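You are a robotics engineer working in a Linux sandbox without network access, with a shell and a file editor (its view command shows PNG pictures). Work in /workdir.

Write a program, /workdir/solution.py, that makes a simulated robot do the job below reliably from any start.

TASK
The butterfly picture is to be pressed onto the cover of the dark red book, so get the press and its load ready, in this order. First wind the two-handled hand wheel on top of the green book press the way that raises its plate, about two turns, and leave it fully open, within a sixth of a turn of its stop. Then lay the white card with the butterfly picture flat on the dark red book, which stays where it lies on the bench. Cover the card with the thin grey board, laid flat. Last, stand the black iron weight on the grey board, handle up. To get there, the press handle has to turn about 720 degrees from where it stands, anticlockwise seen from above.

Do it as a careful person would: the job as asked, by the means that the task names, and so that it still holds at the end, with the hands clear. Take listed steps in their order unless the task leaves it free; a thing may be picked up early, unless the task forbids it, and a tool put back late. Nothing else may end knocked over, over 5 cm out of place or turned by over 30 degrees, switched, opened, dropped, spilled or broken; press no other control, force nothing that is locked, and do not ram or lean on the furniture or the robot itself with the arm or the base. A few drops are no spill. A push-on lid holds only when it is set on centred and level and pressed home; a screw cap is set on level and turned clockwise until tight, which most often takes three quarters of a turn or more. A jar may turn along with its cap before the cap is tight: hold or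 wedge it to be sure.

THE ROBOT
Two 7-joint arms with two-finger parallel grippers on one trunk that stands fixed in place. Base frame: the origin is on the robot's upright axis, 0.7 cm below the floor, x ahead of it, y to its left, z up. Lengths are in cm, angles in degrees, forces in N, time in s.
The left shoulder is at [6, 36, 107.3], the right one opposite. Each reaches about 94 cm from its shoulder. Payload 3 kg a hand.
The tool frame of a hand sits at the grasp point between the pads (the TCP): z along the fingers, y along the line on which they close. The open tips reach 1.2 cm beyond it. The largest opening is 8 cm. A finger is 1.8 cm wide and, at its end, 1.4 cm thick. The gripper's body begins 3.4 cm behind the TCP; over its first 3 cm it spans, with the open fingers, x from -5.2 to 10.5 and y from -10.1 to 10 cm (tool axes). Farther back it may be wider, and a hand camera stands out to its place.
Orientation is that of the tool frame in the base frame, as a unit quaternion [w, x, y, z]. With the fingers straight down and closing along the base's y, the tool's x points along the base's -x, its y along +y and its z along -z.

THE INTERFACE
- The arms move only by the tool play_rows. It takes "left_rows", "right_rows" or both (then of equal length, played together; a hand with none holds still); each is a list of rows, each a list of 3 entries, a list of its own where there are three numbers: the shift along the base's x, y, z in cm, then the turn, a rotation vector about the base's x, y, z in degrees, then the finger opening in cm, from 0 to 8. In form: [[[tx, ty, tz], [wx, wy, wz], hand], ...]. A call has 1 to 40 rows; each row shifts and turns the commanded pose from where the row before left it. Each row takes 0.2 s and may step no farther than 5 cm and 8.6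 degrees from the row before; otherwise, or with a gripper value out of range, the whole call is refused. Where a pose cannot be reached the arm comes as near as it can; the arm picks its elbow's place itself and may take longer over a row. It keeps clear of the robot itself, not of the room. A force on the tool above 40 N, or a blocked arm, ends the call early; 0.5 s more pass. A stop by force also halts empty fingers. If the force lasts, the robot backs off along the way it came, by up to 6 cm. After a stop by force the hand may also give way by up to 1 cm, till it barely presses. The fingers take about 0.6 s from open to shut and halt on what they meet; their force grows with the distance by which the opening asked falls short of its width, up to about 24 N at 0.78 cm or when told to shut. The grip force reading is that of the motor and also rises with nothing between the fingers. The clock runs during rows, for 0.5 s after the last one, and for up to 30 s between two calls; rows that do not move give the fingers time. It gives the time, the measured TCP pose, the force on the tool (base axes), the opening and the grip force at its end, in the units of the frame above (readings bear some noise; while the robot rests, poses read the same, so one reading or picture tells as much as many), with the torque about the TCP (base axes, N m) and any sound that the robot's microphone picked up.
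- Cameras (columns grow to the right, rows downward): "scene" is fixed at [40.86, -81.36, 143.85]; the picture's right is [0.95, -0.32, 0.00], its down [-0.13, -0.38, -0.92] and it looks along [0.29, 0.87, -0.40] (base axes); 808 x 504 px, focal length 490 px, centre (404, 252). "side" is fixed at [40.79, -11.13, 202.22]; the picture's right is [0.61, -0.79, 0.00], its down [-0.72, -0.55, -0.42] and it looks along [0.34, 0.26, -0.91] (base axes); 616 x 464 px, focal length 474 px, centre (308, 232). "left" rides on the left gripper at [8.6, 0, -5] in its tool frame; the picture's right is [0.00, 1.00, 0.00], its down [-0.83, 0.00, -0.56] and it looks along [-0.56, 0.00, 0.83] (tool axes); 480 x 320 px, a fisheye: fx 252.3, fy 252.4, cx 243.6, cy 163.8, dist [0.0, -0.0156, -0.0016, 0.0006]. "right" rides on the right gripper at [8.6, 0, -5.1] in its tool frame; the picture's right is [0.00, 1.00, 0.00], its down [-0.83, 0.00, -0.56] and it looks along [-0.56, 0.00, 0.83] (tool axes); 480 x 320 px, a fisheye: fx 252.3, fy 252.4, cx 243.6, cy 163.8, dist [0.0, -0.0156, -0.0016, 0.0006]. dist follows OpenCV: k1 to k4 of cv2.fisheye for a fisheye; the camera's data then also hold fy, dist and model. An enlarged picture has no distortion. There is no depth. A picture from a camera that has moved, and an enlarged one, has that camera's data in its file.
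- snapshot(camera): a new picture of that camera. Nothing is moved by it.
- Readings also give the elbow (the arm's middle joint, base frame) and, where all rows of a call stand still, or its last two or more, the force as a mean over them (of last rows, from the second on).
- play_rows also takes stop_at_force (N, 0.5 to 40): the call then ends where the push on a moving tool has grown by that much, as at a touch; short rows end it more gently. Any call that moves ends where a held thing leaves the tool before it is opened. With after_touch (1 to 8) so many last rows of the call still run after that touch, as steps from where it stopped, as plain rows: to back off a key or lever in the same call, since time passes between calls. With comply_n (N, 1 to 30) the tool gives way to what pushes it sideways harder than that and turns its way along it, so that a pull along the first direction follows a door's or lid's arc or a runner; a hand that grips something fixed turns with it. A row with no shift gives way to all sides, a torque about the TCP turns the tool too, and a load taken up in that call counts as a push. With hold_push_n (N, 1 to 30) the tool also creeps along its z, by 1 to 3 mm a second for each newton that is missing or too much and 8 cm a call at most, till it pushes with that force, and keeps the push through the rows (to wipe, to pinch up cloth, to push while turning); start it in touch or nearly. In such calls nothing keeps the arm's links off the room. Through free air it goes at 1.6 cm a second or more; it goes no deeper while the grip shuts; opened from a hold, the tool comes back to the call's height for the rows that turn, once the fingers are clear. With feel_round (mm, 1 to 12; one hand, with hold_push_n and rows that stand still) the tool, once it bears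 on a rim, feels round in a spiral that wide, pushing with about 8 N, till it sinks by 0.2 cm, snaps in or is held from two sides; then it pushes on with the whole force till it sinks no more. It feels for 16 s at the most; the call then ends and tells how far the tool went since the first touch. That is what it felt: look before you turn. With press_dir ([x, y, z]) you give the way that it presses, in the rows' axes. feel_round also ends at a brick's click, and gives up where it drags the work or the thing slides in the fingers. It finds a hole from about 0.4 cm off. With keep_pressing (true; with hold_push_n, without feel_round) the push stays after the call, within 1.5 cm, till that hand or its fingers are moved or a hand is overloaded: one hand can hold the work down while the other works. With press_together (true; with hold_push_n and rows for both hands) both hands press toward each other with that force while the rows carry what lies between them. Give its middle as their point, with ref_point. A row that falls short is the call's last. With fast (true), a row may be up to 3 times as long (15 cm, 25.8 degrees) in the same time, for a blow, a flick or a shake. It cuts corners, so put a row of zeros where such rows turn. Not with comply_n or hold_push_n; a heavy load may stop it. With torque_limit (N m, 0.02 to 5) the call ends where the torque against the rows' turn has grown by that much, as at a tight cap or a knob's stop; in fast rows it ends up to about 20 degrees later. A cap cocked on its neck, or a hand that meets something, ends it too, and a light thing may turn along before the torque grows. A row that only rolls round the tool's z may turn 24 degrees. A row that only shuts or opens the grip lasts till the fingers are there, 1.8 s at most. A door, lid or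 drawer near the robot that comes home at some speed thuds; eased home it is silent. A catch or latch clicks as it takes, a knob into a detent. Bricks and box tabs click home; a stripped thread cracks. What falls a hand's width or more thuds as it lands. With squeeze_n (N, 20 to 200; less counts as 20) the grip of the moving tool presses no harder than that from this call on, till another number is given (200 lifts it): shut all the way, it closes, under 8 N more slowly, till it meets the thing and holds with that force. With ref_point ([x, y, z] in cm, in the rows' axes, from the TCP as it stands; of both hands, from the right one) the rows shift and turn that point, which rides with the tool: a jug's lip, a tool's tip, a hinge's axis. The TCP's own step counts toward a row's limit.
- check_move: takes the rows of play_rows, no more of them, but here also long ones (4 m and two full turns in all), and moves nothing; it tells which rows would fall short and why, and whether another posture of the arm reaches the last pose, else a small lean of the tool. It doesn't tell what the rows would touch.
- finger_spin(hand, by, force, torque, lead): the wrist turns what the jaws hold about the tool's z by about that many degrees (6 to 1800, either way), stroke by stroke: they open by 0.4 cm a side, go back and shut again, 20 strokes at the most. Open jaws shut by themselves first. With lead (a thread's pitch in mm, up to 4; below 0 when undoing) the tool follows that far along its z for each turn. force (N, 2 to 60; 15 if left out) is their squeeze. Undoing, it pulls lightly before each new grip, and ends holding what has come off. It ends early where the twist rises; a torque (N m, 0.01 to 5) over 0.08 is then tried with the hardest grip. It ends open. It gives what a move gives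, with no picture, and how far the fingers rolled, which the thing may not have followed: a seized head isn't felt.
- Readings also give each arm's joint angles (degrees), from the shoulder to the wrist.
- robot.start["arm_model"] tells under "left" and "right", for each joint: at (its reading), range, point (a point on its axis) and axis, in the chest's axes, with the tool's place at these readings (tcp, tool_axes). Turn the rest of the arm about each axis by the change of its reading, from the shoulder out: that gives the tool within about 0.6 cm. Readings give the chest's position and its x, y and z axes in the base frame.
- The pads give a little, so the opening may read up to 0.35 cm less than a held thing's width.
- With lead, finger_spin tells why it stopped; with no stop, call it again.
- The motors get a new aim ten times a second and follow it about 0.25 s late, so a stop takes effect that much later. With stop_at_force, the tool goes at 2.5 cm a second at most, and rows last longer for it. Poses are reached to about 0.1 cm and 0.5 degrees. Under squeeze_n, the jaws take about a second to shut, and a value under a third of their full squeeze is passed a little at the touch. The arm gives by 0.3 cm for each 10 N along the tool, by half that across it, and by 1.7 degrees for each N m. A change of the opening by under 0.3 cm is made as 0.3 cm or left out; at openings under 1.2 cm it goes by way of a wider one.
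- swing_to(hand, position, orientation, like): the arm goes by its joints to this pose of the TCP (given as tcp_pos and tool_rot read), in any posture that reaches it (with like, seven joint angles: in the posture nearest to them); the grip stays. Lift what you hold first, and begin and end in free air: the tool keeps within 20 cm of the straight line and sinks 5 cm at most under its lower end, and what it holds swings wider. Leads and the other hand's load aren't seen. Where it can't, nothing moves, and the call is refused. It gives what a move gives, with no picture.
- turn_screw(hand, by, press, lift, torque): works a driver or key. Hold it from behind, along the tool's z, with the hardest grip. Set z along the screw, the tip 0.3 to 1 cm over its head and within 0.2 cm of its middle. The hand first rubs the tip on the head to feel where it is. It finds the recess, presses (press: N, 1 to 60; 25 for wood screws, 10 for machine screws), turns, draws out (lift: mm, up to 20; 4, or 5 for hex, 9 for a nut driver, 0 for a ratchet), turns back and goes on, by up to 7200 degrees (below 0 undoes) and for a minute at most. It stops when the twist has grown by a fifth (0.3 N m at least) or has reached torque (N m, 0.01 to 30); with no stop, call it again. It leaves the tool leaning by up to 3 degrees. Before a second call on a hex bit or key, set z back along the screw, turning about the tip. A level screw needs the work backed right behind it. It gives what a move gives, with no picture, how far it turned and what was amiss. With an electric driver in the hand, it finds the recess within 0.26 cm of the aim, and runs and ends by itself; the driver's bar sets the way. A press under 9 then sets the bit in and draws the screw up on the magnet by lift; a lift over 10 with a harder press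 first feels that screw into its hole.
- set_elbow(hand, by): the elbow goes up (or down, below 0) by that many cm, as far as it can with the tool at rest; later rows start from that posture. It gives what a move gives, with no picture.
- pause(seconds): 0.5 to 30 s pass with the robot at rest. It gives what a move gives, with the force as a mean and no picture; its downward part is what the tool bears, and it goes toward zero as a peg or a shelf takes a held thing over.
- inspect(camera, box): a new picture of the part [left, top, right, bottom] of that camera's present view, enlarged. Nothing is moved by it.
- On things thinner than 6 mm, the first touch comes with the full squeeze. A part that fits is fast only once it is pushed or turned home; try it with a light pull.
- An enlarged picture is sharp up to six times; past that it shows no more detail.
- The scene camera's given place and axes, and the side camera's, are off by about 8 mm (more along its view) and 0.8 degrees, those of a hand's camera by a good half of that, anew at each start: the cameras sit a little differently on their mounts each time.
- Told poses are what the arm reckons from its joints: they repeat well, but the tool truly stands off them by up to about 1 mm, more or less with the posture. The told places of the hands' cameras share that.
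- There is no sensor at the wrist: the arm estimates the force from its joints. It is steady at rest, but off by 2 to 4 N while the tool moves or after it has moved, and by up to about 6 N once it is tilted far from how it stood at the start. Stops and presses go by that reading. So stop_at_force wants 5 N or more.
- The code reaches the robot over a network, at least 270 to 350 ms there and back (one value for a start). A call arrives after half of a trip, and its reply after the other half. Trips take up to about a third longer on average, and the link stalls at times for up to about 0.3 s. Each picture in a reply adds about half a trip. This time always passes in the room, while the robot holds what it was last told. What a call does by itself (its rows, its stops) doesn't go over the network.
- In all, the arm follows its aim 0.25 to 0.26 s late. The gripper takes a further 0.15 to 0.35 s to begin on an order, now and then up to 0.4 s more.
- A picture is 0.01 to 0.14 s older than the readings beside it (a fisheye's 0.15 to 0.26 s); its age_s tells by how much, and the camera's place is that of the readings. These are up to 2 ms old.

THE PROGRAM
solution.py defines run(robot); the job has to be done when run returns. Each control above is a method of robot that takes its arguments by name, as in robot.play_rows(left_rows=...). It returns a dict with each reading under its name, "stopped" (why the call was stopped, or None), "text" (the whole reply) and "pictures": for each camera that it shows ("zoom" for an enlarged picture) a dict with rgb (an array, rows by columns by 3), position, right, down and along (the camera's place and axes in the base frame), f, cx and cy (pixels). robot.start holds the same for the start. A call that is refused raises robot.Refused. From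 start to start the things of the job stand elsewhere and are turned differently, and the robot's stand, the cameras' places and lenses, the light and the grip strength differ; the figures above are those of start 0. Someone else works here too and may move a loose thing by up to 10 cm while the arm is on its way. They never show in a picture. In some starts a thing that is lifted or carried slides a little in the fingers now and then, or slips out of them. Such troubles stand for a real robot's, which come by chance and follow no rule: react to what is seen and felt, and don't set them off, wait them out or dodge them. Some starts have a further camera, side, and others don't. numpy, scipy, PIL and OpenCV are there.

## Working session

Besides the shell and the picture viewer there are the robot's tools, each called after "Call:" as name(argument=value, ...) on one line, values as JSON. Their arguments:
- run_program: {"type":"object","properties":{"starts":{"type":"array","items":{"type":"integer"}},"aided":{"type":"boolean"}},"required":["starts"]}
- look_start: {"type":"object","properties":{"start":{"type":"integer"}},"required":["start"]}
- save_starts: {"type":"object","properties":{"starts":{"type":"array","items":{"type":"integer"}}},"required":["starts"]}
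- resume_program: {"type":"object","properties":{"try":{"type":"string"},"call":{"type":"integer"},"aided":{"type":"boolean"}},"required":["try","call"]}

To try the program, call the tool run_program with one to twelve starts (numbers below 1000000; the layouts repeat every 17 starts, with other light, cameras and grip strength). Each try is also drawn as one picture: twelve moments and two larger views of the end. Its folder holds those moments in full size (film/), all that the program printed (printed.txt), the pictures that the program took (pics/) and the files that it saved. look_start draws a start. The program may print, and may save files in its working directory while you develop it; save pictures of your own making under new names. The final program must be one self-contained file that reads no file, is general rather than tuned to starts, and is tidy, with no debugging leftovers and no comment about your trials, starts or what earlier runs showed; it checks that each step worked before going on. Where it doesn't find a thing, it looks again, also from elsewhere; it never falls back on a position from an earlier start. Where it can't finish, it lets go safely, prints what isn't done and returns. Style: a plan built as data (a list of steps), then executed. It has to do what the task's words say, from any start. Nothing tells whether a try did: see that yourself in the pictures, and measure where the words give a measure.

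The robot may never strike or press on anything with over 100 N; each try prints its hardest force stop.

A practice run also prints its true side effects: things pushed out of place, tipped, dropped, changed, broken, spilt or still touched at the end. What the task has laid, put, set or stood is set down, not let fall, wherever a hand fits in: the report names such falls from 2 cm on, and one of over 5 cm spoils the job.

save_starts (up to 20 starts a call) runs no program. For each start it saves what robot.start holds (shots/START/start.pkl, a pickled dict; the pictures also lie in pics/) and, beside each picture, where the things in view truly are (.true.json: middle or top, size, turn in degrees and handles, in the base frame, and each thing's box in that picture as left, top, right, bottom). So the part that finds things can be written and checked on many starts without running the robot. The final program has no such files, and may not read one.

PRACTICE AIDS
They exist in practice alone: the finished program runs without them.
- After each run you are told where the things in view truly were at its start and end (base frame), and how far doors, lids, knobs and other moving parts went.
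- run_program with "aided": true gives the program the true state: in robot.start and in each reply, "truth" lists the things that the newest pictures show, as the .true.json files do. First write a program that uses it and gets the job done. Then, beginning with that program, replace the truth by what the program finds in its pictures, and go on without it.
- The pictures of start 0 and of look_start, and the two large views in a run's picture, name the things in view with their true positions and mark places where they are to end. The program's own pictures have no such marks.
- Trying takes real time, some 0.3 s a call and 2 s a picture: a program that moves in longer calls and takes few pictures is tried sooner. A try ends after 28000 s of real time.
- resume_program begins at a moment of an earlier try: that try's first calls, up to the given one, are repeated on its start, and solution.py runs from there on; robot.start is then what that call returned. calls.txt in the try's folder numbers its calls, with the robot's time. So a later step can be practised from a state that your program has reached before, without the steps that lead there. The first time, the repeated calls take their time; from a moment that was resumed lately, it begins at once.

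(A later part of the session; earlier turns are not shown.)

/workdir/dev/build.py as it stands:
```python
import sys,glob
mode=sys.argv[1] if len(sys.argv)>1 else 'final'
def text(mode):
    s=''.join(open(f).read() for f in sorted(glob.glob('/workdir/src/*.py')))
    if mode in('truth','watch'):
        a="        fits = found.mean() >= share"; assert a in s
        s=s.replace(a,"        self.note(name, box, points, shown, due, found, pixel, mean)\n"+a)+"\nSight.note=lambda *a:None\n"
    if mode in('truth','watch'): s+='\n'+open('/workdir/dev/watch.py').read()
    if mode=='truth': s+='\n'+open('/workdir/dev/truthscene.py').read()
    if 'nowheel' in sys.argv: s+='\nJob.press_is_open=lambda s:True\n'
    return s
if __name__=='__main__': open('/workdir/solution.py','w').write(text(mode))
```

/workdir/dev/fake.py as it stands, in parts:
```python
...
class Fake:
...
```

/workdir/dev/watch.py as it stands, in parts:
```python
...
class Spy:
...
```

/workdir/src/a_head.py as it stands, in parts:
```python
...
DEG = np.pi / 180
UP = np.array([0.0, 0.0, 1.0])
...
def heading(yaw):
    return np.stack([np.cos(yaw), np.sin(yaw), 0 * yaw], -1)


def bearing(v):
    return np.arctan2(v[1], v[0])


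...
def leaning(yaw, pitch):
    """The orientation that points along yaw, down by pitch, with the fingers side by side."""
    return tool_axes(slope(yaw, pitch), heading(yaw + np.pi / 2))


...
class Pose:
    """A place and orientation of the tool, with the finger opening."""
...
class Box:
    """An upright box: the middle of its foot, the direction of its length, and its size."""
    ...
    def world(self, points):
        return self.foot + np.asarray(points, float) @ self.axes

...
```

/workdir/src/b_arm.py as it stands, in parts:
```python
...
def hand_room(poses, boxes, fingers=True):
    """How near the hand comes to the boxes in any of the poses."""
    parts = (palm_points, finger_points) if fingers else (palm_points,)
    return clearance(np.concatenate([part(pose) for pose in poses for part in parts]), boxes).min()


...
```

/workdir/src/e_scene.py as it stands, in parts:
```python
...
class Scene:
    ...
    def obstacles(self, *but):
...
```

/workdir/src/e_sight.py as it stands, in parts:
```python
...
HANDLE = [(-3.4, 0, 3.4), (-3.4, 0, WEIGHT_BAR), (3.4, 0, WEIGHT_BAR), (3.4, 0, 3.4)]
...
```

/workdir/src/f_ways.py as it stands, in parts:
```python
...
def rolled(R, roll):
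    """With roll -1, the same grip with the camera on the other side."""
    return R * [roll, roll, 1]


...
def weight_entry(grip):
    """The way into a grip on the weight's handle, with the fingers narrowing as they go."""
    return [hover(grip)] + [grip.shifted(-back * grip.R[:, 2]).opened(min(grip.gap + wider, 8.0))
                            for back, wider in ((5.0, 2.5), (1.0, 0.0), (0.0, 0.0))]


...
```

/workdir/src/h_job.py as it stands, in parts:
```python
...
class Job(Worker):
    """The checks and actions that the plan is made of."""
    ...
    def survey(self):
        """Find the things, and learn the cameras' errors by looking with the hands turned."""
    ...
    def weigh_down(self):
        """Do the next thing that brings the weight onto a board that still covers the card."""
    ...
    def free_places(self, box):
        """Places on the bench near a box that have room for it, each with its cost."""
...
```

```bash
cd /workdir; ls runs/050_start103; tail -30 runs/050_start103/log.txt | cut -c1-420 | grep -v choose | tail -12; cat src/e_scene.py; cat src/a_head.py
```

```text
calls.txt
film
film.png
log.txt
looks.pkl
pics
printed.txt
solution.py
[235 t578 c23]  drew back 4.5 4.5 [-0.3  0.2  1.8]
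[239 t590 c24]  look right board(16.71 -29.22 3.55 -89.3)e[-0.02 0.03 0.06 0.3] book(17.08 -29.22 0.00 0.3)e[-0.05 -0.01 0.11 -0.0] card(16.73 -29.17 3.40 -89.4)e[0.00 0.08 0.11 0.3] weight(43.99 -34.18 0.00 88.0)e[-0.05 0.08 0.11 0.6]
[239 t590 c24] stand
[239 t590 c31] TROUBLE weigh_down neither arm can get there
[241 t602 c31] stand
[241 t602 c38] TROUBLE weigh_down neither arm can get there
[243 t611 c38] stand
[243 t611 c44] TROUBLE weigh_down neither arm can get there
[245 t621 c44] stand
[245 t621 c51] TROUBLE weigh_down neither arm can get there
[251 t637 c51] TRUE card[0.4  0.04 3.4 ]90/0 board[0.  0.  0.2]0/0 weight[ -5.18 -27.29  -3.6 ]-3/0 wheel 0.5
[251 t637 c51] end


# ---------------------------------------------------------------- what stands where

# The room and the press as ranges along, across and above the press; "along" leads away
# from the robot. The ranges of FURNITURE count from the bench's front edge instead.
FURNITURE = [((0, 55), (-150, 27), (-80, 0)), ((-6.0, 0), (-150, 14), (-20, -4.3)),
             ((-10, 0), (-150, -7), (-14, -9)), ((-200, 65), (28, 40), (-80, 150)),
             ((55, 65), (-200, 40), (-80, 150))]
PRESS = [((-12.5, 12.5), (-20.5, 20.5), (0, 3.5)), ((-12, 12), (-15.5, 15.5), (0, 12)),
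         ((-3, 3), (-20, 20), (0, 25))]
LOOSE = ("book", "card", "board", "weight")
LEVELS = dict(zip(LOOSE, np.cumsum([0] + [SIZES[name][2] for name in LOOSE])))     # when stacked


class Scene:
    """Places of the things and errors of the hand cameras, kept in one Kalman filter."""
    SPREADS = {"left": [0.45] * 3 + [0.45 * DEG] * 3, "right": [0.45] * 3 + [0.45 * DEG] * 3,
               "shake": [0.05] * 3 + [0.08 * DEG] * 3,
               "height": [1.5], "press": [2.0, 2.0, 6 * DEG],
               "wheel": [0.7, 8 * DEG], **{name: [1.5, 1.5, 8 * DEG] for name in LOOSE}}

    def __init__(self):
        ends = np.cumsum([len(spread) for spread in self.SPREADS.values()])
        self.slot = {name: slice(end - len(spread), end)
                     for (name, spread), end in zip(self.SPREADS.items(), ends)}
        self.mean = np.zeros(ends[-1])
        self.cov = np.diag(np.concatenate(list(self.SPREADS.values())) ** 2)
        self.mean[self.slot["height"]] = BENCH_HEIGHT
        self.mean[self.slot["wheel"]] = WHEEL_BAR, 0.0
        self.level = {}         # for each thing found so far, its foot above the bench
        self.clutter = []       # other things on the bench
        self.label = 0 * UP     # the way from the book's middle to its label
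        self.wood = {}          # the bench's colour in each camera

    def copy(self):
        twin = copy(self)
        twin.mean, twin.cov, twin.level = self.mean.copy(), self.cov.copy(), dict(self.level)
        return twin

    def value(self, name, mean=None):
        return (self.mean if mean is None else mean)[self.slot[name]]

    def box(self, name, mean=None):
        height = self.value("height", mean)[0]
        if name == "wheel":
            rise, yaw = self.value("wheel", mean)
            return Box(np.append(self.value("press", mean)[:2], height + rise), yaw, SIZES[name])
        x, y, yaw = self.value(name, mean)
        return Box(np.array([x, y, height + self.level[name]]), yaw, SIZES[name])

    @property
    def bench(self):
        """The frame at the bench's front edge, before the press."""
        press = self.box("press")
        return Box(press.world([-BENCH_FRONT, 0, 0]), press.yaw, (0, 0, 0))

    def obstacles(self, *but):
        bench, press = self.bench, self.box("press")
        width = 2.5 if "wheel" in self.level else 15
        boxes = {"wheel": self.box("wheel").part((-15, 15), (-width, width), (-4, GRIP_TOP + 0.5))}
        if "book" in self.level:
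            boxes["book"] = self.box("book")
        if "weight" in self.level:
            boxes["weight"] = self.box("weight").part((-5, 5), (-2.5, 2.5), (0, WEIGHT_BAR + 0.6))
        return ([bench.part(*ranges) for ranges in FURNITURE[("bench" in but):]]
                + [press.part(*ranges) for ranges in PRESS] + self.clutter
                + [box for name, box in boxes.items() if name not in but])

    def on_bench(self, *but):
        """The obstacles that stand on the bench itself."""
        return [box for box in self.obstacles(*but) if abs(box.foot[2] - self.bench.foot[2]) < 0.5]

    def allows(self, name, box):
        """Whether a thing can lie flat in this place: well on the book, or beside it."""
        if name not in LOOSE[1:] or "book" not in self.level:
            return True
        book = self.box("book")
        return book.spans(box.foot) if self.level[name] else apart(box, [book]) > -0.6

    def reset(self, name, values, level=0.0):
        """Start afresh on a thing that is about at these values."""
        slot = self.slot[name]
        self.mean[slot], self.level[name] = values, level
        self.cov[slot, :] = self.cov[:, slot] = 0
        self.cov[slot, slot] = np.diag(np.square(self.SPREADS[name]))

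    def expect(self, name, box, level):
        """The robot has moved a thing to about this place."""
        self.reset(name, [*box.foot[:2], box.yaw], level)

    def carry_along(self, before):
        """The book has been moved from this place, with all that lies on it."""
        book = self.box("book")
        for name in filter(self.level.get, LOOSE):
            box = self.box(name)
            foot, yaw = book.world(before.local(box.foot)), box.yaw + book.yaw - before.yaw
            self.expect(name, Box(foot, yaw, box.size), self.level[name])

    def turn_wheel(self, angle):
        slot = self.slot["wheel"]
        self.mean[slot] += [WHEEL_LEAD * angle / (2 * np.pi), angle]
        self.cov[slot, slot] += np.diag([0.01, 1.5 * DEG]) ** 2

    def touched(self, name, height):
        """The finger tips have met a thing's top at this height."""
        column = self.cov[:, self.slot["height"].start].copy()
        gain = column / (column[self.slot["height"].start] + 0.12 ** 2)
        self.mean += gain * (height - self.box(name).top[2])
        self.cov -= np.outer(gain, column)
"""Open the book press, then stack card, board and weight on the red book.

Lengths are in cm and angles in radians, in the robot's base frame unless noted.
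"""
from collections.abc import Callable
from contextlib import suppress
from copy import copy
from dataclasses import dataclass, replace
from functools import partial
from itertools import compress, cycle, dropwhile, product

import cv2
import numpy as np
from scipy.optimize import differential_evolution
from scipy.spatial.transform import Rotation

DEG = np.pi / 180
UP = np.array([0.0, 0.0, 1.0])

# Length, width and height of the things; of the weight, its block without the handle.
SIZES = {
    "press": (24.3, 39.8, 2.6),
    "wheel": (27.0, 2.0, 2.0),
    "card": (14.8, 10.5, 0.15),
    "board": (15.5, 11.0, 0.25),
    "book": (21.8, 15.6, 3.4),
    "weight": (9.75, 4.7, 3.4),
    "pot": (8.0, 8.0, 10.0),
    "endpaper": (30.0, 21.0, 0.05),
}
BENCH_HEIGHT = 82.0         # a first guess; it is measured by sight and touch
BENCH_FRONT = 25.0          # the press is bolted down this far behind the bench's front edge
WEIGHT_BAR = 7.1            # the weight's handle, above its foot
WHEEL_RADIUS = 13.5
WHEEL_BAR = 29.5            # the crossbar above the bench, two turns before the stop
WHEEL_LEAD = 1.0            # its rise in one turn
GRIP_TOP = 7.2              # the tops of the brass grips above the crossbar
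TIP = 1.2                   # the finger tips beyond the TCP
PAD = 1.85                  # the pads' length; behind them the fingers stand apart
FINGER = 1.4                # a finger's thickness at its tip


class Trouble(Exception):
    """An attempt at a step did not work."""


class Lost(Trouble):
    """A thing was not seen from anywhere."""


# ---------------------------------------------------------------- geometry

def unit(v):
    v = np.asarray(v, float)
    return v / np.linalg.norm(v, axis=-1, keepdims=True)


def wrap(angle, period=2 * np.pi):
    return (angle + period / 2) % period - period / 2


def heading(yaw):
    return np.stack([np.cos(yaw), np.sin(yaw), 0 * yaw], -1)


def bearing(v):
    return np.arctan2(v[1], v[0])


def slope(yaw, pitch):
    """The direction that runs along yaw and falls by pitch."""
    return heading(yaw) * np.cos(pitch) - UP * np.sin(pitch)


def lattice(xs, ys, z=0.0):
    return np.stack(np.broadcast_arrays(np.asarray(xs)[:, None], ys, z), -1)


def turning(rotvec):
    return Rotation.from_rotvec(rotvec).as_matrix()


def turn_between(a, b):
    """The rotation vector that takes orientation a to b."""
    return Rotation.from_matrix(b @ np.swapaxes(a, -1, -2)).as_rotvec()


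def tool_axes(z, y):
    """The orientation with the fingers along z that closes as nearly along y as it can."""
    z = unit(z)
    y = unit(y - z * (y @ z))
    return np.stack([np.cross(y, z), y, z], 1)


def leaning(yaw, pitch):
    """The orientation that points along yaw, down by pitch, with the fingers side by side."""
    return tool_axes(slope(yaw, pitch), heading(yaw + np.pi / 2))


@dataclass
class Pose:
    """A place and orientation of the tool, with the finger opening."""
    p: np.ndarray
    R: np.ndarray
    gap: float

    def shifted(self, by):
        return replace(self, p=self.p + by)

    def opened(self, gap):
        return replace(self, gap=gap)


def subdivide(poses, step=3.0, turn=6 * DEG):
    """The poses after the first, with enough in between to keep each step short."""
    out = []
    for a, b in zip(poses, poses[1:]):
        w = turn_between(a.R, b.R)
        n = int(max(np.linalg.norm(b.p - a.p) / step, np.linalg.norm(w) / turn) + 0.999) or 1
        out += [Pose(a.p + (b.p - a.p) * t, turning(w * t) @ a.R, a.gap + (b.gap - a.gap) * t)
                for t in np.arange(1, n + 1) / n]
    return out


@dataclass
class Box:
    """An upright box: the middle of its foot, the direction of its length, and its size."""
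    foot: np.ndarray
    yaw: float
    size: tuple

    @property
    def axes(self):
        return np.array([heading(self.yaw), heading(self.yaw + np.pi / 2), UP])

    @property
    def top(self):
        return self.foot + UP * self.size[2]

    def shifted(self, by):
        return replace(self, foot=self.foot + by)

    def local(self, points):
        return (points - self.foot) @ self.axes.T

    def world(self, points):
        return self.foot + np.asarray(points, float) @ self.axes

    def distance(self, points):
        """Signed distance of points from the box."""
        half = np.array(self.size) / 2
        d = np.abs(self.local(points) - UP * half[2]) - half
        return np.linalg.norm(np.maximum(d, 0), axis=-1) + np.minimum(d.max(-1), 0)

    def hides(self, points, eye):
        """Whether the box stands between each point and the eye."""
        half = np.array(self.size) / 2
        a, b = (self.local(p) - UP * half[2] for p in (points, eye))
        near, far = ((side * half - a) / (b - a + 1e-9) for side in (-1, 1))
        enter, leave = np.minimum(near, far).max(-1), np.maximum(near, far).min(-1)
        return (enter < leave) & (leave > 0.002) & (enter < 1)

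    def outline(self, count=9):
        """Points round the top face."""
        t, one = np.linspace(-1, 1, count)[:-1], np.ones(count - 1)
        x, y = np.concatenate([t, one, -t, -one]), np.concatenate([-one, t, one, -t])
        return self.world(np.stack([x / 2, y / 2, np.ones_like(x)], 1) * self.size)

    def face(self):
        """Points all over the middle of the top face."""
        return self.world(lattice(*[np.linspace(-0.4, 0.4, 15)] * 2, 1.0) * self.size)

    def spans(self, points, rim=0.0):
        """Whether the points lie within the outline, seen from above, and not on its rim."""
        return np.all(np.abs(self.local(points)[..., :2]) < np.array(self.size[:2]) / 2 - rim, -1)

    def part(self, xs, ys, zs):
        """The box that spans these ranges in this one's frame."""
        size = tuple(float(np.ptp(r)) for r in (xs, ys, zs))
        return Box(self.world([np.mean(xs), np.mean(ys), min(zs)]), self.yaw, size)


def grown(box, margin):
    return replace(box, size=np.add(box.size, [2 * margin, 2 * margin, 0]))


def clearance(points, boxes):
    return np.min([box.distance(points) for box in boxes], axis=0)


def apart(box, others):
    """The least distance between a box and the others, as seen from above."""
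    def gap(a, b):
        d = np.abs(a.local(b.outline())[:, :2]) - np.array(a.size[:2]) / 2
        return (np.linalg.norm(np.maximum(d, 0), axis=1) + np.minimum(d.max(1), 0)).min()

    return min(min(gap(box, other), gap(other, box)) for other in others)
```

View /workdir/runs/050_start103/pics/284_right.png

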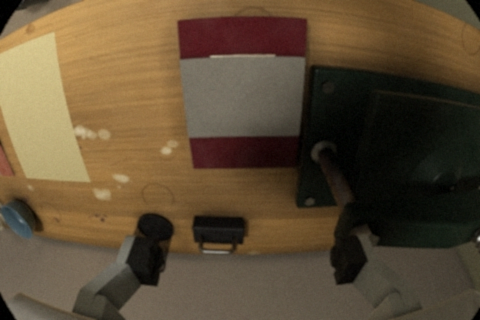

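```bash
cd /workdir; cat src/b_arm.py src/c_move.py; cat dev/watch.py | head -80; grep -n "def note_clutter" -A32 src/e_sight.py; grep -n "HANDLE" src/*.py
```

```text
# ---------------------------------------------------------------- arms

REACH = 81.0                # from the shoulder to the back of the wrist
BEAR = 0.32                 # sent this far below a touch, the hand presses with about 6 N
PALM = np.array(
    [(x, y, -3.4) for x in (-2.0, 2.0) for y in np.linspace(-10.1, 10.1, 17)]
    + list(product((-3.2, 3.2), np.linspace(-10.3, 10.3, 7), (-6.0, -9.5)))
    + list(product((-5.2,), (-2.2, 2.2), (-5.0, -9.8)))
    + [(x, y, z) for x, z in ((10.6, -5.8), (8.2, -3.8), (7.0, -5.8)) for y in (-1.5, 1.5)])
HAND = np.concatenate([PALM[::4], [(0.0, -5.0, TIP), (0.0, 5.0, TIP)]])
MOUNT = [Box(np.array([2.0, 0.0, 68.0]), 0.0, (30.0, 100.0, 6.5)),
         Box(np.array([-6.0, 0.0, 74.0]), 0.0, (10.0, 8.0, 110.0))]


def finger_points(pose):
    """Corners of both fingers."""
    h = pose.gap / 2
    shape = [(x, side * (h + y), z) for x in (-0.9, 0.9) for side in (-1, 1)
             for y, z in ((0, TIP), (FINGER, TIP), (2.0, -1.0), (2.7, -3.2))]
    return pose.p + np.array(shape) @ pose.R.T


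def palm_points(pose):
    return pose.p + PALM @ pose.R.T


def hand_room(poses, boxes, fingers=True):
    """How near the hand comes to the boxes in any of the poses."""
    parts = (palm_points, finger_points) if fingers else (palm_points,)
    return clearance(np.concatenate([part(pose) for pose in poses for part in parts]), boxes).min()


def load_room(places, boxes):
    """How near a load comes to the boxes in any of its places."""
    return clearance(np.concatenate([place.outline() for place in places]), boxes).min()


class Chain:
    """Kinematics of one arm, for many postures at a time."""
    RADII = np.array([6.5] * 5 + [6.0] * 5 + [5.5] * 6 + [5.2, 4.8])

    def __init__(self, model, chest, chest_axes):
        A = np.array(chest_axes, float).T
        self.home = np.radians(model["at"])
        self.low, self.high = np.radians(model["range"]).T
        self.points = np.array(model["point"]) @ A.T + chest
        self.axes = unit(np.array(model["axis"]) @ A.T)
        self.tcp = A @ model["tcp"] + chest
        self.R = Rotation.from_matrix(A @ np.array(model["tool_axes"]).T).as_matrix()
        self.cross = np.array([np.cross(np.eye(3), axis) for axis in self.axes])
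        self.random = np.random.default_rng(0)
        self.shoulder = self.points[1]
        self.wrist_back = (self.tcp - self.points[5]) @ self.R[:, 2]

    def may_reach(self, pose):
        """A quick test that rules out poses too far away."""
        return np.linalg.norm(pose.p - pose.R[:, 2] * self.wrist_back - self.shoulder) < REACH

    def forward(self, q):
        """The tool's places and orientations, and the joints' points and axes."""
        d = (q - self.home)[:, :, None, None]
        steps = np.eye(3) + np.sin(d) * self.cross + (1 - np.cos(d)) * (self.cross @ self.cross)
        R, t = np.tile(np.eye(3), (len(q), 1, 1)), np.zeros((len(q), 3))
        points, axes = np.empty((2, len(q), 7, 3))
        for j in range(7):
            points[:, j], axes[:, j] = R @ self.points[j] + t, R @ self.axes[j]
            R = R @ steps[:, j]
            t = points[:, j] - R @ self.points[j]
        return R @ self.tcp + t, R @ self.R, points, axes

    def solve(self, pose, q, rounds):
        """Least joint motion from q toward the pose: postures, misses and Jacobians."""
        for done in range(rounds + 1):
            p, R, points, axes = self.forward(q)
            error = np.concatenate([(pose.p - p) / 30, turn_between(R, pose.R)], 1)
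            rows = np.concatenate([np.cross(axes, p[:, None] - points) / 30, axes], 2)
            miss = 30 * np.linalg.norm(error, axis=1)
            if done == rounds or miss.max() < 0.03:
                return q, miss, rows
            damping = (1e-4 + 5e-5 * miss ** 2)[:, None, None] * np.eye(6)
            for _ in range(2):
                normal = rows.transpose(0, 2, 1) @ rows + damping
                dq = (rows @ np.linalg.solve(normal, error[..., None]))[..., 0]
                stuck = ((q <= self.low) & (dq < 0)) | ((q >= self.high) & (dq > 0))
                if not stuck.any():
                    break
                rows = rows * ~stuck[..., None]
            dq /= np.maximum(1, np.abs(dq).max(1, keepdims=True) / 0.4)
            q = np.clip(q + dq, self.low, self.high)

    def postures(self, pose, count=48):
        """Distinct postures that reach the pose."""
        q = np.random.default_rng(0).uniform(self.low, self.high, (count, 7))
        q[:, :3] = self.home[:3] + 0.5 * q[:, :3]
        q, miss, _ = self.solve(pose, q, 30)
        q = q[miss < 0.1]
        return q[np.unique(np.round(q / 0.3), axis=0, return_index=True)[1]]

    def spheres(self, q):
        """Middles of the spheres that cover the links, and points on the hand."""
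        p, R, points, axes = self.forward(q)
        shoulder, upper, elbow, wrist = (points[:, j] for j in (1, 2, 3, 4))
        back = axes[:, 4] * np.sign(np.sum(axes[:, 4] * (elbow - wrist), 1, keepdims=True))
        middles = ([shoulder + s * axes[:, 1] for s in (-6, 6)]
                   + [shoulder + t * (upper - shoulder) for t in (0.35, 0.65, 0.9)]
                   + [elbow + s * axes[:, 3] for s in (-5.5, 5.5)]
                   + [wrist + d * back for d in (36, 29, 22)]
                   + [wrist + d * back + s * axes[:, 5] for d in (12, 0) for s in (-5, 5)]
                   + [p - d * R[:, :, 2] for d in (24.5, 20, 16, 12.5)])
        return np.stack(middles, 1), p[:, None] + HAND @ R.transpose(0, 2, 1)

    def bulk(self, q):
        """The spheres of one posture, for the other arm to keep off."""
        middles, hand = self.spheres(q[None])
        return (np.concatenate([middles[0], hand[0]]),
                np.concatenate([self.RADII, np.full(len(HAND), 3.0)]))

    def room(self, q, boxes, other, with_hand=False):
        """For each posture, each part's distances from the boxes, the robot and the other arm."""
        middles, hand = self.spheres(q)
        points = np.concatenate([middles, hand], 1)
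        radii = np.concatenate([self.RADII, np.zeros(hand.shape[1])])
        count = len(radii) if with_hand else len(self.RADII)
        column = Box(self.shoulder - 34 * UP, 0.0, (15.0, 15.0, 40.0))
        between = np.linalg.norm(points[:, :, None] - other[0], axis=-1) - other[1]
        folded = np.linalg.norm(points[:, 14:, None] - middles[:, None, :5], axis=-1) - 6.5
        return np.concatenate([clearance(points[:, :count], boxes) - radii[:count],
                               clearance(points[:, 5:], MOUNT + [column]) - radii[5:] - 1,
                               between.min(2) - radii - 3, folded.min(2) - radii[14:] - 1], axis=1)

    def follow(self, poses, q, boxes, other):
        """Run postures along the poses as the controller does.

        Gives the ease of each (1 at best, 0 or less where it fails) and where it ends.
        """
        q, ease = q.copy(), np.ones(len(q))
        for pose in poses[:1] + subdivide(poses):
            live = np.flatnonzero(ease > 0)
            if not len(live):
                break
            new, miss, rows = self.solve(pose, q[live], 4)
            ease[live] = np.min([
                ease[live], (0.3 - miss) / 0.1,
                np.minimum(new - self.low, self.high - new).min(1) / (15 * DEG),
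                np.linalg.svd(rows, compute_uv=False)[:, -1] / 0.15,
                (40 * DEG - np.abs(new - q[live]).max(1)) / (20 * DEG),
                (self.room(new, boxes, other).min(1) - 0.3) / 4], axis=0)
            q[live] = new
        return ease, q

    def route(self, start, goal, boxes, other):
        """Postures, a short swing apart, that lead clear of the boxes from start to goal."""
        def line(a, b, step):
            return np.linspace(a, b, int(np.abs(b - a).max() / step) + 2)[1:]

        def clear(q, wish):
            return np.all(self.room(q, boxes, other, True) > np.minimum(wish, at_ends), axis=1)

        # The wider the detour, the less room is wished for.
        at_ends = self.room(np.array([start, goal]), boxes, other, True).min(0) - 0.5
        widths = np.linspace(0, 1, 2000)[:, None]
        vias = (start + goal) / 2 + widths * self.random.normal(size=(len(widths), 7))
        vias, wishes = np.clip(vias, self.low + 0.1, self.high - 0.1), 1 + 5 * (1 - widths) ** 3
        if clear(line(start, goal, 0.06), 5).all():
            return line(start, goal, 1.0)
        for via, wish in compress(zip(vias, wishes), clear(vias, wishes)):
            if all(clear(line(end, via, 0.06), wish).all() for end in (start, goal)):
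                return np.concatenate([line(start, via, 1.0), line(via, goal, 1.0)])
        raise Trouble("no clear way for the arm")


class Arm:
    """One arm of the robot, as last read."""

    def __init__(self, robot, name):
        start = robot.start
        self.robot, self.name, self.gap, self.loaded = robot, name, 8.0, False
        self.chain = Chain(start["arm_model"][name], np.array(start["chest position"]),
                           start["chest axes"])
        self.read(start)

    def read(self, reply):
        w, x, y, z = reply[f"{self.name}_tool_rot"]
        self.pose = Pose(np.array(reply[f"{self.name}_tcp_pos"], float),
                         Rotation.from_quat([x, y, z, w]).as_matrix(), self.gap)
        self.q = np.radians(reply[f"{self.name}_joint angles"])
        self.width = reply[f"{self.name}_width"]
        self.squeeze = reply[f"{self.name}_gripper_force"]
        self.force = np.array(reply.get(f"{self.name}_mean force",
                                        reply[f"{self.name}_wrist_force"]))

    def move(self, *poses, step=3.5, turn=6 * DEG, **options):
        """Play rows through the poses. True if a touch that was asked for ended them."""
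        path = [self.pose] + subdivide([self.pose, *poses], step, turn)
        rows = [[(b.p - a.p).tolist(), np.degrees(turn_between(a.R, b.R)).tolist(),
                 float(np.clip(b.gap, 0, 8))] for a, b in zip(path, path[1:])]
        for first in range(0, len(rows), 40):
            part = rows[first:first + 40]
            reply = self.robot.play_rows(**{f"{self.name}_rows": part}, **options)
            self.gap = part[-1][2]
            self.read(reply)
            if reply["stopped"]:
                if "as was asked" in reply["stopped"]:
                    return True
                raise Trouble(reply["stopped"])
        if np.linalg.norm(self.pose.p - poses[-1].p) > 1.5:
            raise Trouble(f"the {self.name} hand fell short of its aim")
        return False

    def creep(self, *poses):
        """Move slowly where nothing should be met."""
        if self.move(*poses, step=1.0, turn=3 * DEG, stop_at_force=14):
            raise Trouble(f"the {self.name} hand has met something")

    def lower(self, depth):
        """Sink slowly, by at most this much. True if the hand then bears on something."""
        goal = self.pose.shifted(-depth * UP)
        for _ in range(6):
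            if not self.move(goal, step=0.15, stop_at_force=7):
                break
            touch = self.pose
            self.move(touch.shifted(-BEAR * UP), step=0.15)
            if touch.p[2] - self.pose.p[2] < BEAR / 2:
                return True
        return False

    def unload(self):
        """Sink until what hangs from the hand rests on something, and a little farther."""
        for _ in range(35):
            rests = not self.burdened()
            self.move(self.pose.shifted(-BEAR * UP), step=0.15)
            if rests:
                return
        raise Trouble(f"the {self.name} hand's load finds no rest")

    def draw_back(self, gap):
        """Open the hand and draw it back along its fingers. Where it catches, open it wider."""
        for wider in (0.0, 1.5, 3.0, 4.5):
            self.set_gap(gap + wider)
            start = self.pose
            caught = self.move(start.shifted(-4 * start.R[:, 2]), step=0.25, stop_at_force=8)
            if not (caught or self.burdened()):
                return
            self.move(start, step=0.25)
            if self.burdened():
                self.unload()
        raise Trouble(f"the {self.name} hand is caught")

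    def burdened(self):
        return self.force[2] < -8

    def holds(self):
        """Whether something is between the pads, or hangs from them."""
        return self.width > 0.04 and self.squeeze > 5 or self.burdened()

    def set_gap(self, gap):
        self.gap = self.pose.gap = min(gap, 8.0)
        self.move(self.pose, self.pose, self.pose)

    def settle(self):
        """The force on the tool at rest."""
        self.read(self.robot.pause(seconds=0.5))
        return self.force

    def swing(self, q):
        """Go by the joints to a posture."""
        p, R, _, _ = self.chain.forward(q[None])
        x, y, z, w = Rotation.from_matrix(R[0]).as_quat().tolist()
        try:
            reply = self.robot.swing_to(hand=self.name, position=p[0].tolist(),
                                        orientation=[w, x, y, z], like=np.degrees(q).tolist())
        except self.robot.Refused as refusal:
            raise Trouble(f"no swing: {refusal}") from None
        self.read(reply)
        if reply["stopped"]:
            raise Trouble(reply["stopped"])
# ---- development wrapper: logs to log.txt and keeps the looks
import pickle as _pk, time as _time
np.set_printoptions(precision=2,suppress=True,linewidth=200)
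_NAMES={'press handle':'wheel','mounted butterfly drawing':'card','red book':'book','cover board':'board','iron weight':'weight'}
TRUTH={}; LOOKS=[]; _LOG=[]; CLOCK=[0,0]
def log(*a):
    _LOG.append('[%d t%.0f c%.0f] '%(CLOCK[1],CLOCK[0],_time.process_time())+' '.join(map(str,a)))
    if ECHO: print(_LOG[-1],flush=True)
ECHO=False
class Spy:
    def __init__(s,r):
        s.r=r; s.start=r.start; s.Refused=r.Refused; s.note(r.start)
    def note(s,rep):
        CLOCK[0]=rep.get('t',CLOCK[0]); s.last=rep
        s.fresh={_NAMES[t['name']]:t for t in rep.get('truth') or () if t['name'] in _NAMES}; TRUTH.update(s.fresh)
    def __getattr__(s,n):
        def f(**k):
            rep=getattr(s.r,n)(**k); CLOCK[1]+=1; s.note(rep)
            if rep.get('stopped') and 'as was asked' not in rep['stopped']: log('  STOP',n,rep['stopped'][:150])
            snd=[l for l in rep.get('text','').split('\n') if 'heard' in l.lower()]
            if snd: log('  SOUND',snd)
            return rep
        return f
def _wrap(cls,name,after=None,before=None):
    old=getattr(cls,name)
    def new(self,*a,**k):
        if before: before(self,*a,**k)
        try: r=old(self,*a,**k)
        except Trouble as e:
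            if name in('wind','lay','weigh_down','survey','lies_on'): log('TROUBLE',name,e)
            raise
        if after: after(self,r,*a,**k)
        return r
    setattr(cls,name,new)
def _fmt(o):
    if isinstance(o,Hold): return 'Hold(q%d a%.1f s%.0f r%d)'%(o.quarter,o.aside,o.skew/DEG,o.roll)
    if isinstance(o,Box): return _bx(o)
    if isinstance(o,np.ndarray): return 'R(%.0f,%.0f,%+.0f)'%(bearing(o[:,2])/DEG,-np.arcsin(o[2,2])/DEG,o[2,0])
    if isinstance(o,tuple): return '/'.join('%.0f'%(x/DEG) for x in o)
    return '%.2f'%o if isinstance(o,float) else str(o)
def _bx(b): B=JOB[0].scene.bench; return '(%.2f %.2f %.2f %.1f)'%(*B.local(b.foot),wrap(b.yaw-B.yaw,np.pi)/DEG)
JOB=[None]
def truebox(n):
    t=TRUTH[n]
    if n=='wheel':
        h=np.array(t['handles']); return Box(np.array(t['pivot']),bearing(h[0]-h[1]),SIZES[n])
    return Box(np.array(t['centre'][:2]+[t['foot_top_z'][0]]),t['yaw']*DEG+(np.pi/2 if n in('book','board') else 0),SIZES[n])
_ST=[None]
def _looked(self,r,arm,subject):
    rep=self.robot.last; out=[]
    if 'pictures' in rep and rep['pictures']:
        pic=rep['pictures'][arm.name]; pic=pic and dict(pic,rgb=cv2.imencode('.png',pic['rgb'])[1])
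        LOOKS.append(dict(pic=pic,name=arm.name,pose=(arm.pose.p,arm.pose.R,arm.width),truth=dict(TRUTH),fresh=list(self.robot.fresh),call=CLOCK[1],subject=subject,state=_ST[0]))
    for n in sorted(self.seen):
        if n=='press': continue
        b=self.scene.box(n); s=n+_bx(b)
        if n in self.robot.fresh and not getattr(self.scene,'cheat',0):
            t=truebox(n); s+='e[%.2f %.2f %.2f %.1f]'%(*(b.foot-t.foot),wrap(b.yaw-t.yaw,np.pi)/DEG)
        if n=='wheel' and n in TRUTH: s+='now %s turned %.0f'%(TRUTH[n]['now'],self.turned/DEG)
        out.append(s)
    log(' look',arm.name,*out)
    if subject not in self.seen and subject!='press': log('  MISSED',subject,len(LOOKS)-1)
_wrap(Worker,'look',_looked,before=lambda s,*a:_ST.__setitem__(0,(s.scene.mean.copy(),s.scene.cov.copy(),dict(s.scene.level))))
_wrap(Worker,'choose',lambda s,c,o,b,*a,**k:log(' choose',getattr(b,'func',b).__qualname__.split('.')[1],c and ('%.2f'%c.score,c.arm.name,'swing %.0f'%(np.abs(c.posture-c.arm.q).max()/DEG) if c.swing else '',' '.join(map(_fmt,c.option)))))
for _n in('wind','lay','weigh_down','survey','lies_on'): _wrap(Job,_n)
_wrap(Job,'slide',before=lambda s,n,p:log('slide',n,_bx(s.scene.box(n)),'->',*map(_bx,p())))
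_wrap(Job,'transfer',before=lambda s,n,*a:log('transfer',n))
_wrap(Job,'stand',before=lambda s,*a:log('stand'))
_wrap(Job,'carry',after=lambda s,r,arm,n,p:log(' carried',n,arm.width,arm.squeeze,arm.force,'to',_bx(s.scene.box(n))))
_wrap(Scene,'touched',before=lambda s,n,h:log(' touched',n,'%.2f'%(h-s.box(n).top[2])))
_wrap(Arm,'swing',after=lambda s,r,q:np.abs(q-s.q).max()>6*DEG and log('  swing err %.0f'%(np.abs(q-s.q).max()/DEG)))
_wrap(Arm,'move',after=lambda s,r,*p,**k:k.get('step')==0.5 and log(' dragged',s.force,'z %.2f'%(s.pose.p[2]-p[-1].p[2])))
_wrap(Arm,'draw_back',after=lambda s,r,g:log(' drew back',g,s.gap,s.force))
_fw=fit_weight
def fit_weight(*a):
    f,ax=_fw(*a); t=TRUTH.get('weight'); B=JOB[0].scene.bench
    log(' fit',B.local(f+ax[2]*3.82),'tilt %.0f'%np.degrees(np.arccos(ax[2,2])),'euler',Rotation.from_matrix(B.axes@ax.T).as_euler('ZYX',degrees=True),t and ('true',B.local(np.array(t['centre'])),t['tilt'],t['yaw']-B.yaw/DEG),len(LOOKS)); return f,ax
_F=[]
_rt=Chain.route
def _route(s,a,b,*k):
170:    def note_clutter(self):
171-        """Record the other things on the bench that the hands and loads should keep off."""
172-        scene = self.scene
173-        for name, least in (("pot", 0.45), ("endpaper", 0.75)):
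174-            for _, box in self.search(name, 0.0, least):
175-                known = [scene.box(other) for other in ("press",) + LOOSE if other in scene.level]
176-                if "weight" in scene.level and clearance(box.foot, known + scene.clutter) > 2:
177-                    scene.clutter.append(box)
178-
179-    def note_label(self):
180-        """Record toward which end of the bare book its pale label lies."""
181-        book = self.scene.box("book")
182-        for toward in (book.axes[0], -book.axes[0]):
183-            points = label(book, toward).face()
184-            pale = 1 - likeness("book", self.tint(points))
185-            self.scene.label += toward * pale[self.shows(points, self.covers("book", 0.0))].sum()
186-
187-    def check_cover(self):
188-        """Place the covered card by what shows of it, or fails to show, beside the board.
189-
190-        True if this view can tell.
191-        """
192-        def fit(place):
193-            stray = np.linalg.norm(place.face() - board.face(), axis=-1).mean()
194-            return evidence[place.spans(points)].sum() - 3 * stray
195-
196-        scene = self.scene
197-        book, card, board = map(scene.box, LOOSE[:3])
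198-        points = board.world(lattice(np.arange(-13, 13, 0.25), np.arange(-11, 11, 0.25)))
199-        pages = grown(book, 0.3).hides(2 * points - self.eye, self.eye) & ~book.spans(points, 0.2)
200-        points = points[self.shows(points, self.covers("card", LEVELS["card"]))
201-                        & ~pages & ~label(book, scene.label).spans(points)]
202-        if not (len(points) and self.overlooks(board, 0.85) and self.eye[2] > board.top[2] + 18):
src/e_sight.py:19:HANDLE = [(-3.4, 0, 3.4), (-3.4, 0, WEIGHT_BAR), (3.4, 0, WEIGHT_BAR), (3.4, 0, 3.4)]
src/e_sight.py:380:    shape = np.concatenate([corners, HANDLE])
src/h_job.py:386:                   for goal, post, roll in product(goals, (HANDLE[0], HANDLE[-1]), (1, -1))
```

```bash
cd /workdir/dev; export OMP_NUM_THREADS=1; cat > far3.py <<'E'
import sys; sys.argv=['x']
import fake; from fake import *
import pickle
i=1
f=Fake(i,0); b=f.b
B=Box(f.P.world([-25,0,0]),f.P.yaw,(0,0,0))
b['weight']=replace(b['weight'],foot=B.world([44,-34.2,0]),yaw=B.yaw+88*DEG)
print(b['weight'], f.ch['right'].shoulder, f.ch['right'].wrist_back)
b['card']=replace(b['card'],foot=b['book'].top,yaw=b['book'].yaw+np.pi/2); b['board']=replace(b['board'],foot=b['card'].top,yaw=b['card'].yaw)
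job=Job(Spy(f)); job.survey()
print(np.linalg.norm(b['weight'].foot+7.1*UP-f.ch['right'].shoulder))
try: job.weigh_down()
except Trouble as e: print(e)
print('\n'.join(fake._LOG[-8:]))
box=job.scene.box('weight'); arm=job.arms[1]
away=bearing(box.foot-arm.chain.shoulder)
print([ (round((box.foot-g.foot)@heading(away),1)) for _,g in job.free_places(box)])
for side in (0,-12,12,-24,24):
  for pitch in (45,35,28,21,14):
    out=[]
    for post in (HANDLE[0],HANDLE[-1]):
      for roll in (1,-1):
        R=rolled(leaning(away+side*DEG,pitch*DEG),roll)
        g=Pose(box.world(post)+1.7*UP-0.5*R[:,2],R,3.0); e=weight_entry(g)
        out.append('%5.1f %5.1f %5.1f|'%(hand_room(e,job.scene.obstacles('weight')),hand_room(e,[box]),np.linalg.norm(g.p-g.R[:,2]*arm.chain.wrist_back-arm.chain.shoulder)))
    print(side,pitch,*out)
E
python far3.py; grep -i -e "weight" ../runs/050_start103/printed.txt | head
```

```text
Box(foot=array([ 97.24, -20.29,  82.5 ]), yaw=np.float64(1.4317898036454106), size=(9.75, 4.7, 3.4)) [  6.   -35.99 107.32] 20.70002649573135
94.26485702893608
[16 t26 c1] stand
[16 t26 c6]  choose stand None
[16 t26 c8]  choose fetch ('0.29', 'right', '', '(36.00 -34.20 0.00 88.0) -195/0/195 R(-14,21,+1)')
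[19 t36 c8]  look right board(16.99 -29.19 3.55 90.0) book(16.99 -29.19 0.00 -0.0) card(16.99 -29.19 3.40 90.0) weight(44.00 -34.20 0.00 88.0) wheel(25.00 0.00 29.50 -90.0)now 720 turned 0
[21 t38 c8]  look right board(16.99 -29.19 3.55 90.0) book(16.99 -29.19 0.00 -0.0) card(16.99 -29.19 3.40 90.0) weight(44.00 -34.20 0.00 88.0) wheel(25.00 0.00 29.50 -90.0)now 720 turned 0
[25 t45 c8]  carried weight 1.0 25 [0 0 0] to (36.00 -34.19 0.00 88.0)
[29 t52 c8]  drew back 3.0 3.0 [0 0 0]
[31 t54 c8]  look right board(16.99 -29.19 3.55 90.0) book(16.99 -29.19 0.00 -0.0) card(16.99 -29.19 3.40 90.0) weight(36.01 -34.18 0.00 88.0) wheel(25.00 0.00 29.50 -90.0)now 720 turned 0
[np.float64(-1.9), np.float64(-1.8), np.float64(-0.6), np.float64(0.9), np.float64(1.9), np.float64(1.8), np.float64(0.6), np.float64(-0.9), np.float64(-4.4), np.float64(-1.5), np.float64(-2.3), np.float64(14.2), np.float64(17.7)]
0 45   1.8   0.6  69.0|   2.0   0.6  69.0|  -1.3   0.6  71.3|   1.9   0.6  71.3|
0 35   0.0   0.6  66.9|   0.9   0.6  66.9|  -0.8   0.6  69.2|   0.7   0.6  69.2|
0 28  -1.3   0.6  65.9|   0.7   0.6  65.9|  -1.3   0.6  68.1|   0.2   0.6  68.1|
0 21  -2.5   0.6  65.2|   0.8   0.6  65.2|  -2.5   0.6  67.4|   0.0   0.6  67.4|
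0 14  -3.7   0.7  65.0|   0.2   0.7  65.0|  -3.7   0.7  67.2|  -0.9   0.7  67.2|
-12 45  -0.1   0.6  69.3|   1.9   0.6  69.3|  -1.3   0.6  71.8|   1.2   0.6  71.8|
-12 35  -0.2   0.6  67.2|   0.7   0.6  67.2|  -0.9   0.6  69.8|   0.8   0.6  69.8|
-12 28  -1.3   0.6  66.2|   0.2   0.6  66.2|  -1.3   0.6  68.8|   0.2   0.6  68.8|
-12 21  -2.5   0.6  65.6|  -0.1   0.6  65.6|  -2.5   0.6  68.2|   0.1   0.6  68.2|
-12 14  -3.7   0.7  65.3|  -0.6   0.7  65.3|  -3.7   0.7  67.9|  -0.9   0.7  67.9|
12 45   0.4   0.6  69.6|   0.4   0.6  69.6|  -1.3   0.6  71.5|   2.0   0.6  71.5|
12 35   0.0   0.6  67.6|   1.0   0.6  67.6|  -0.6   0.6  69.5|   0.9   0.6  69.5|
12 28  -1.3   0.6  66.6|   1.4   0.6  66.6|  -1.3   0.6  68.4|   0.2   0.6  68.4|
12 21  -2.5   0.6  66.0|   1.0   0.6  66.0|  -2.5   0.6  67.8|   0.2   0.6  67.8|
12 14  -3.7   0.7  65.8|   0.2   0.7  65.8|  -3.7   0.7  67.5|  -0.9   0.7  67.5|
-24 45  -1.3   0.6  70.3|   2.1   0.6  70.3|  -1.3   0.6  73.1|  -1.0   0.6  73.1|
-24 35  -0.8   0.6  68.5|   1.0   0.6  68.5|  -1.1   0.6  71.3|  -1.1   0.6  71.3|
-24 28  -1.3   0.6  67.6|   0.2   0.6  67.6|  -1.3   0.6  70.5|  -0.8   0.6  70.5|
-24 21  -2.5   0.6  67.0|   0.4   0.6  67.0|  -2.5   0.6  69.9|  -1.0   0.6  69.9|
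-24 14  -3.7   0.7  66.8|  -0.9   0.7  66.8|  -3.7   0.7  69.8|  -1.1   0.7  69.8|
24 45  -0.6   0.6  70.9|  -0.6   0.6  70.9|   0.1   0.6  72.6|   2.2   0.6  72.6|
24 35  -1.0   0.6  69.1|  -1.0   0.6  69.1|   0.0   0.6  70.7|   1.3   0.6  70.7|
24 28  -1.3   0.6  68.3|  -0.7   0.6  68.3|  -1.3   0.6  69.8|   0.7   0.6  69.8|
24 21  -2.5   0.6  67.8|  -0.3   0.6  67.8|  -2.5   0.6  69.2|   0.5   0.6  69.2|
24 14  -3.7   0.7  67.6|  -0.1   0.7  67.6|  -3.7   0.5  69.0|  -0.5   0.5  69.0|
stand the weight on the board: the weight has moved
stand the weight on the board: neither arm can get there
stand the weight on the board: neither arm can get there
stand the weight on the board: neither arm can get there
stand the weight on the board: neither arm can get there
Not done: stand the weight on the board
```

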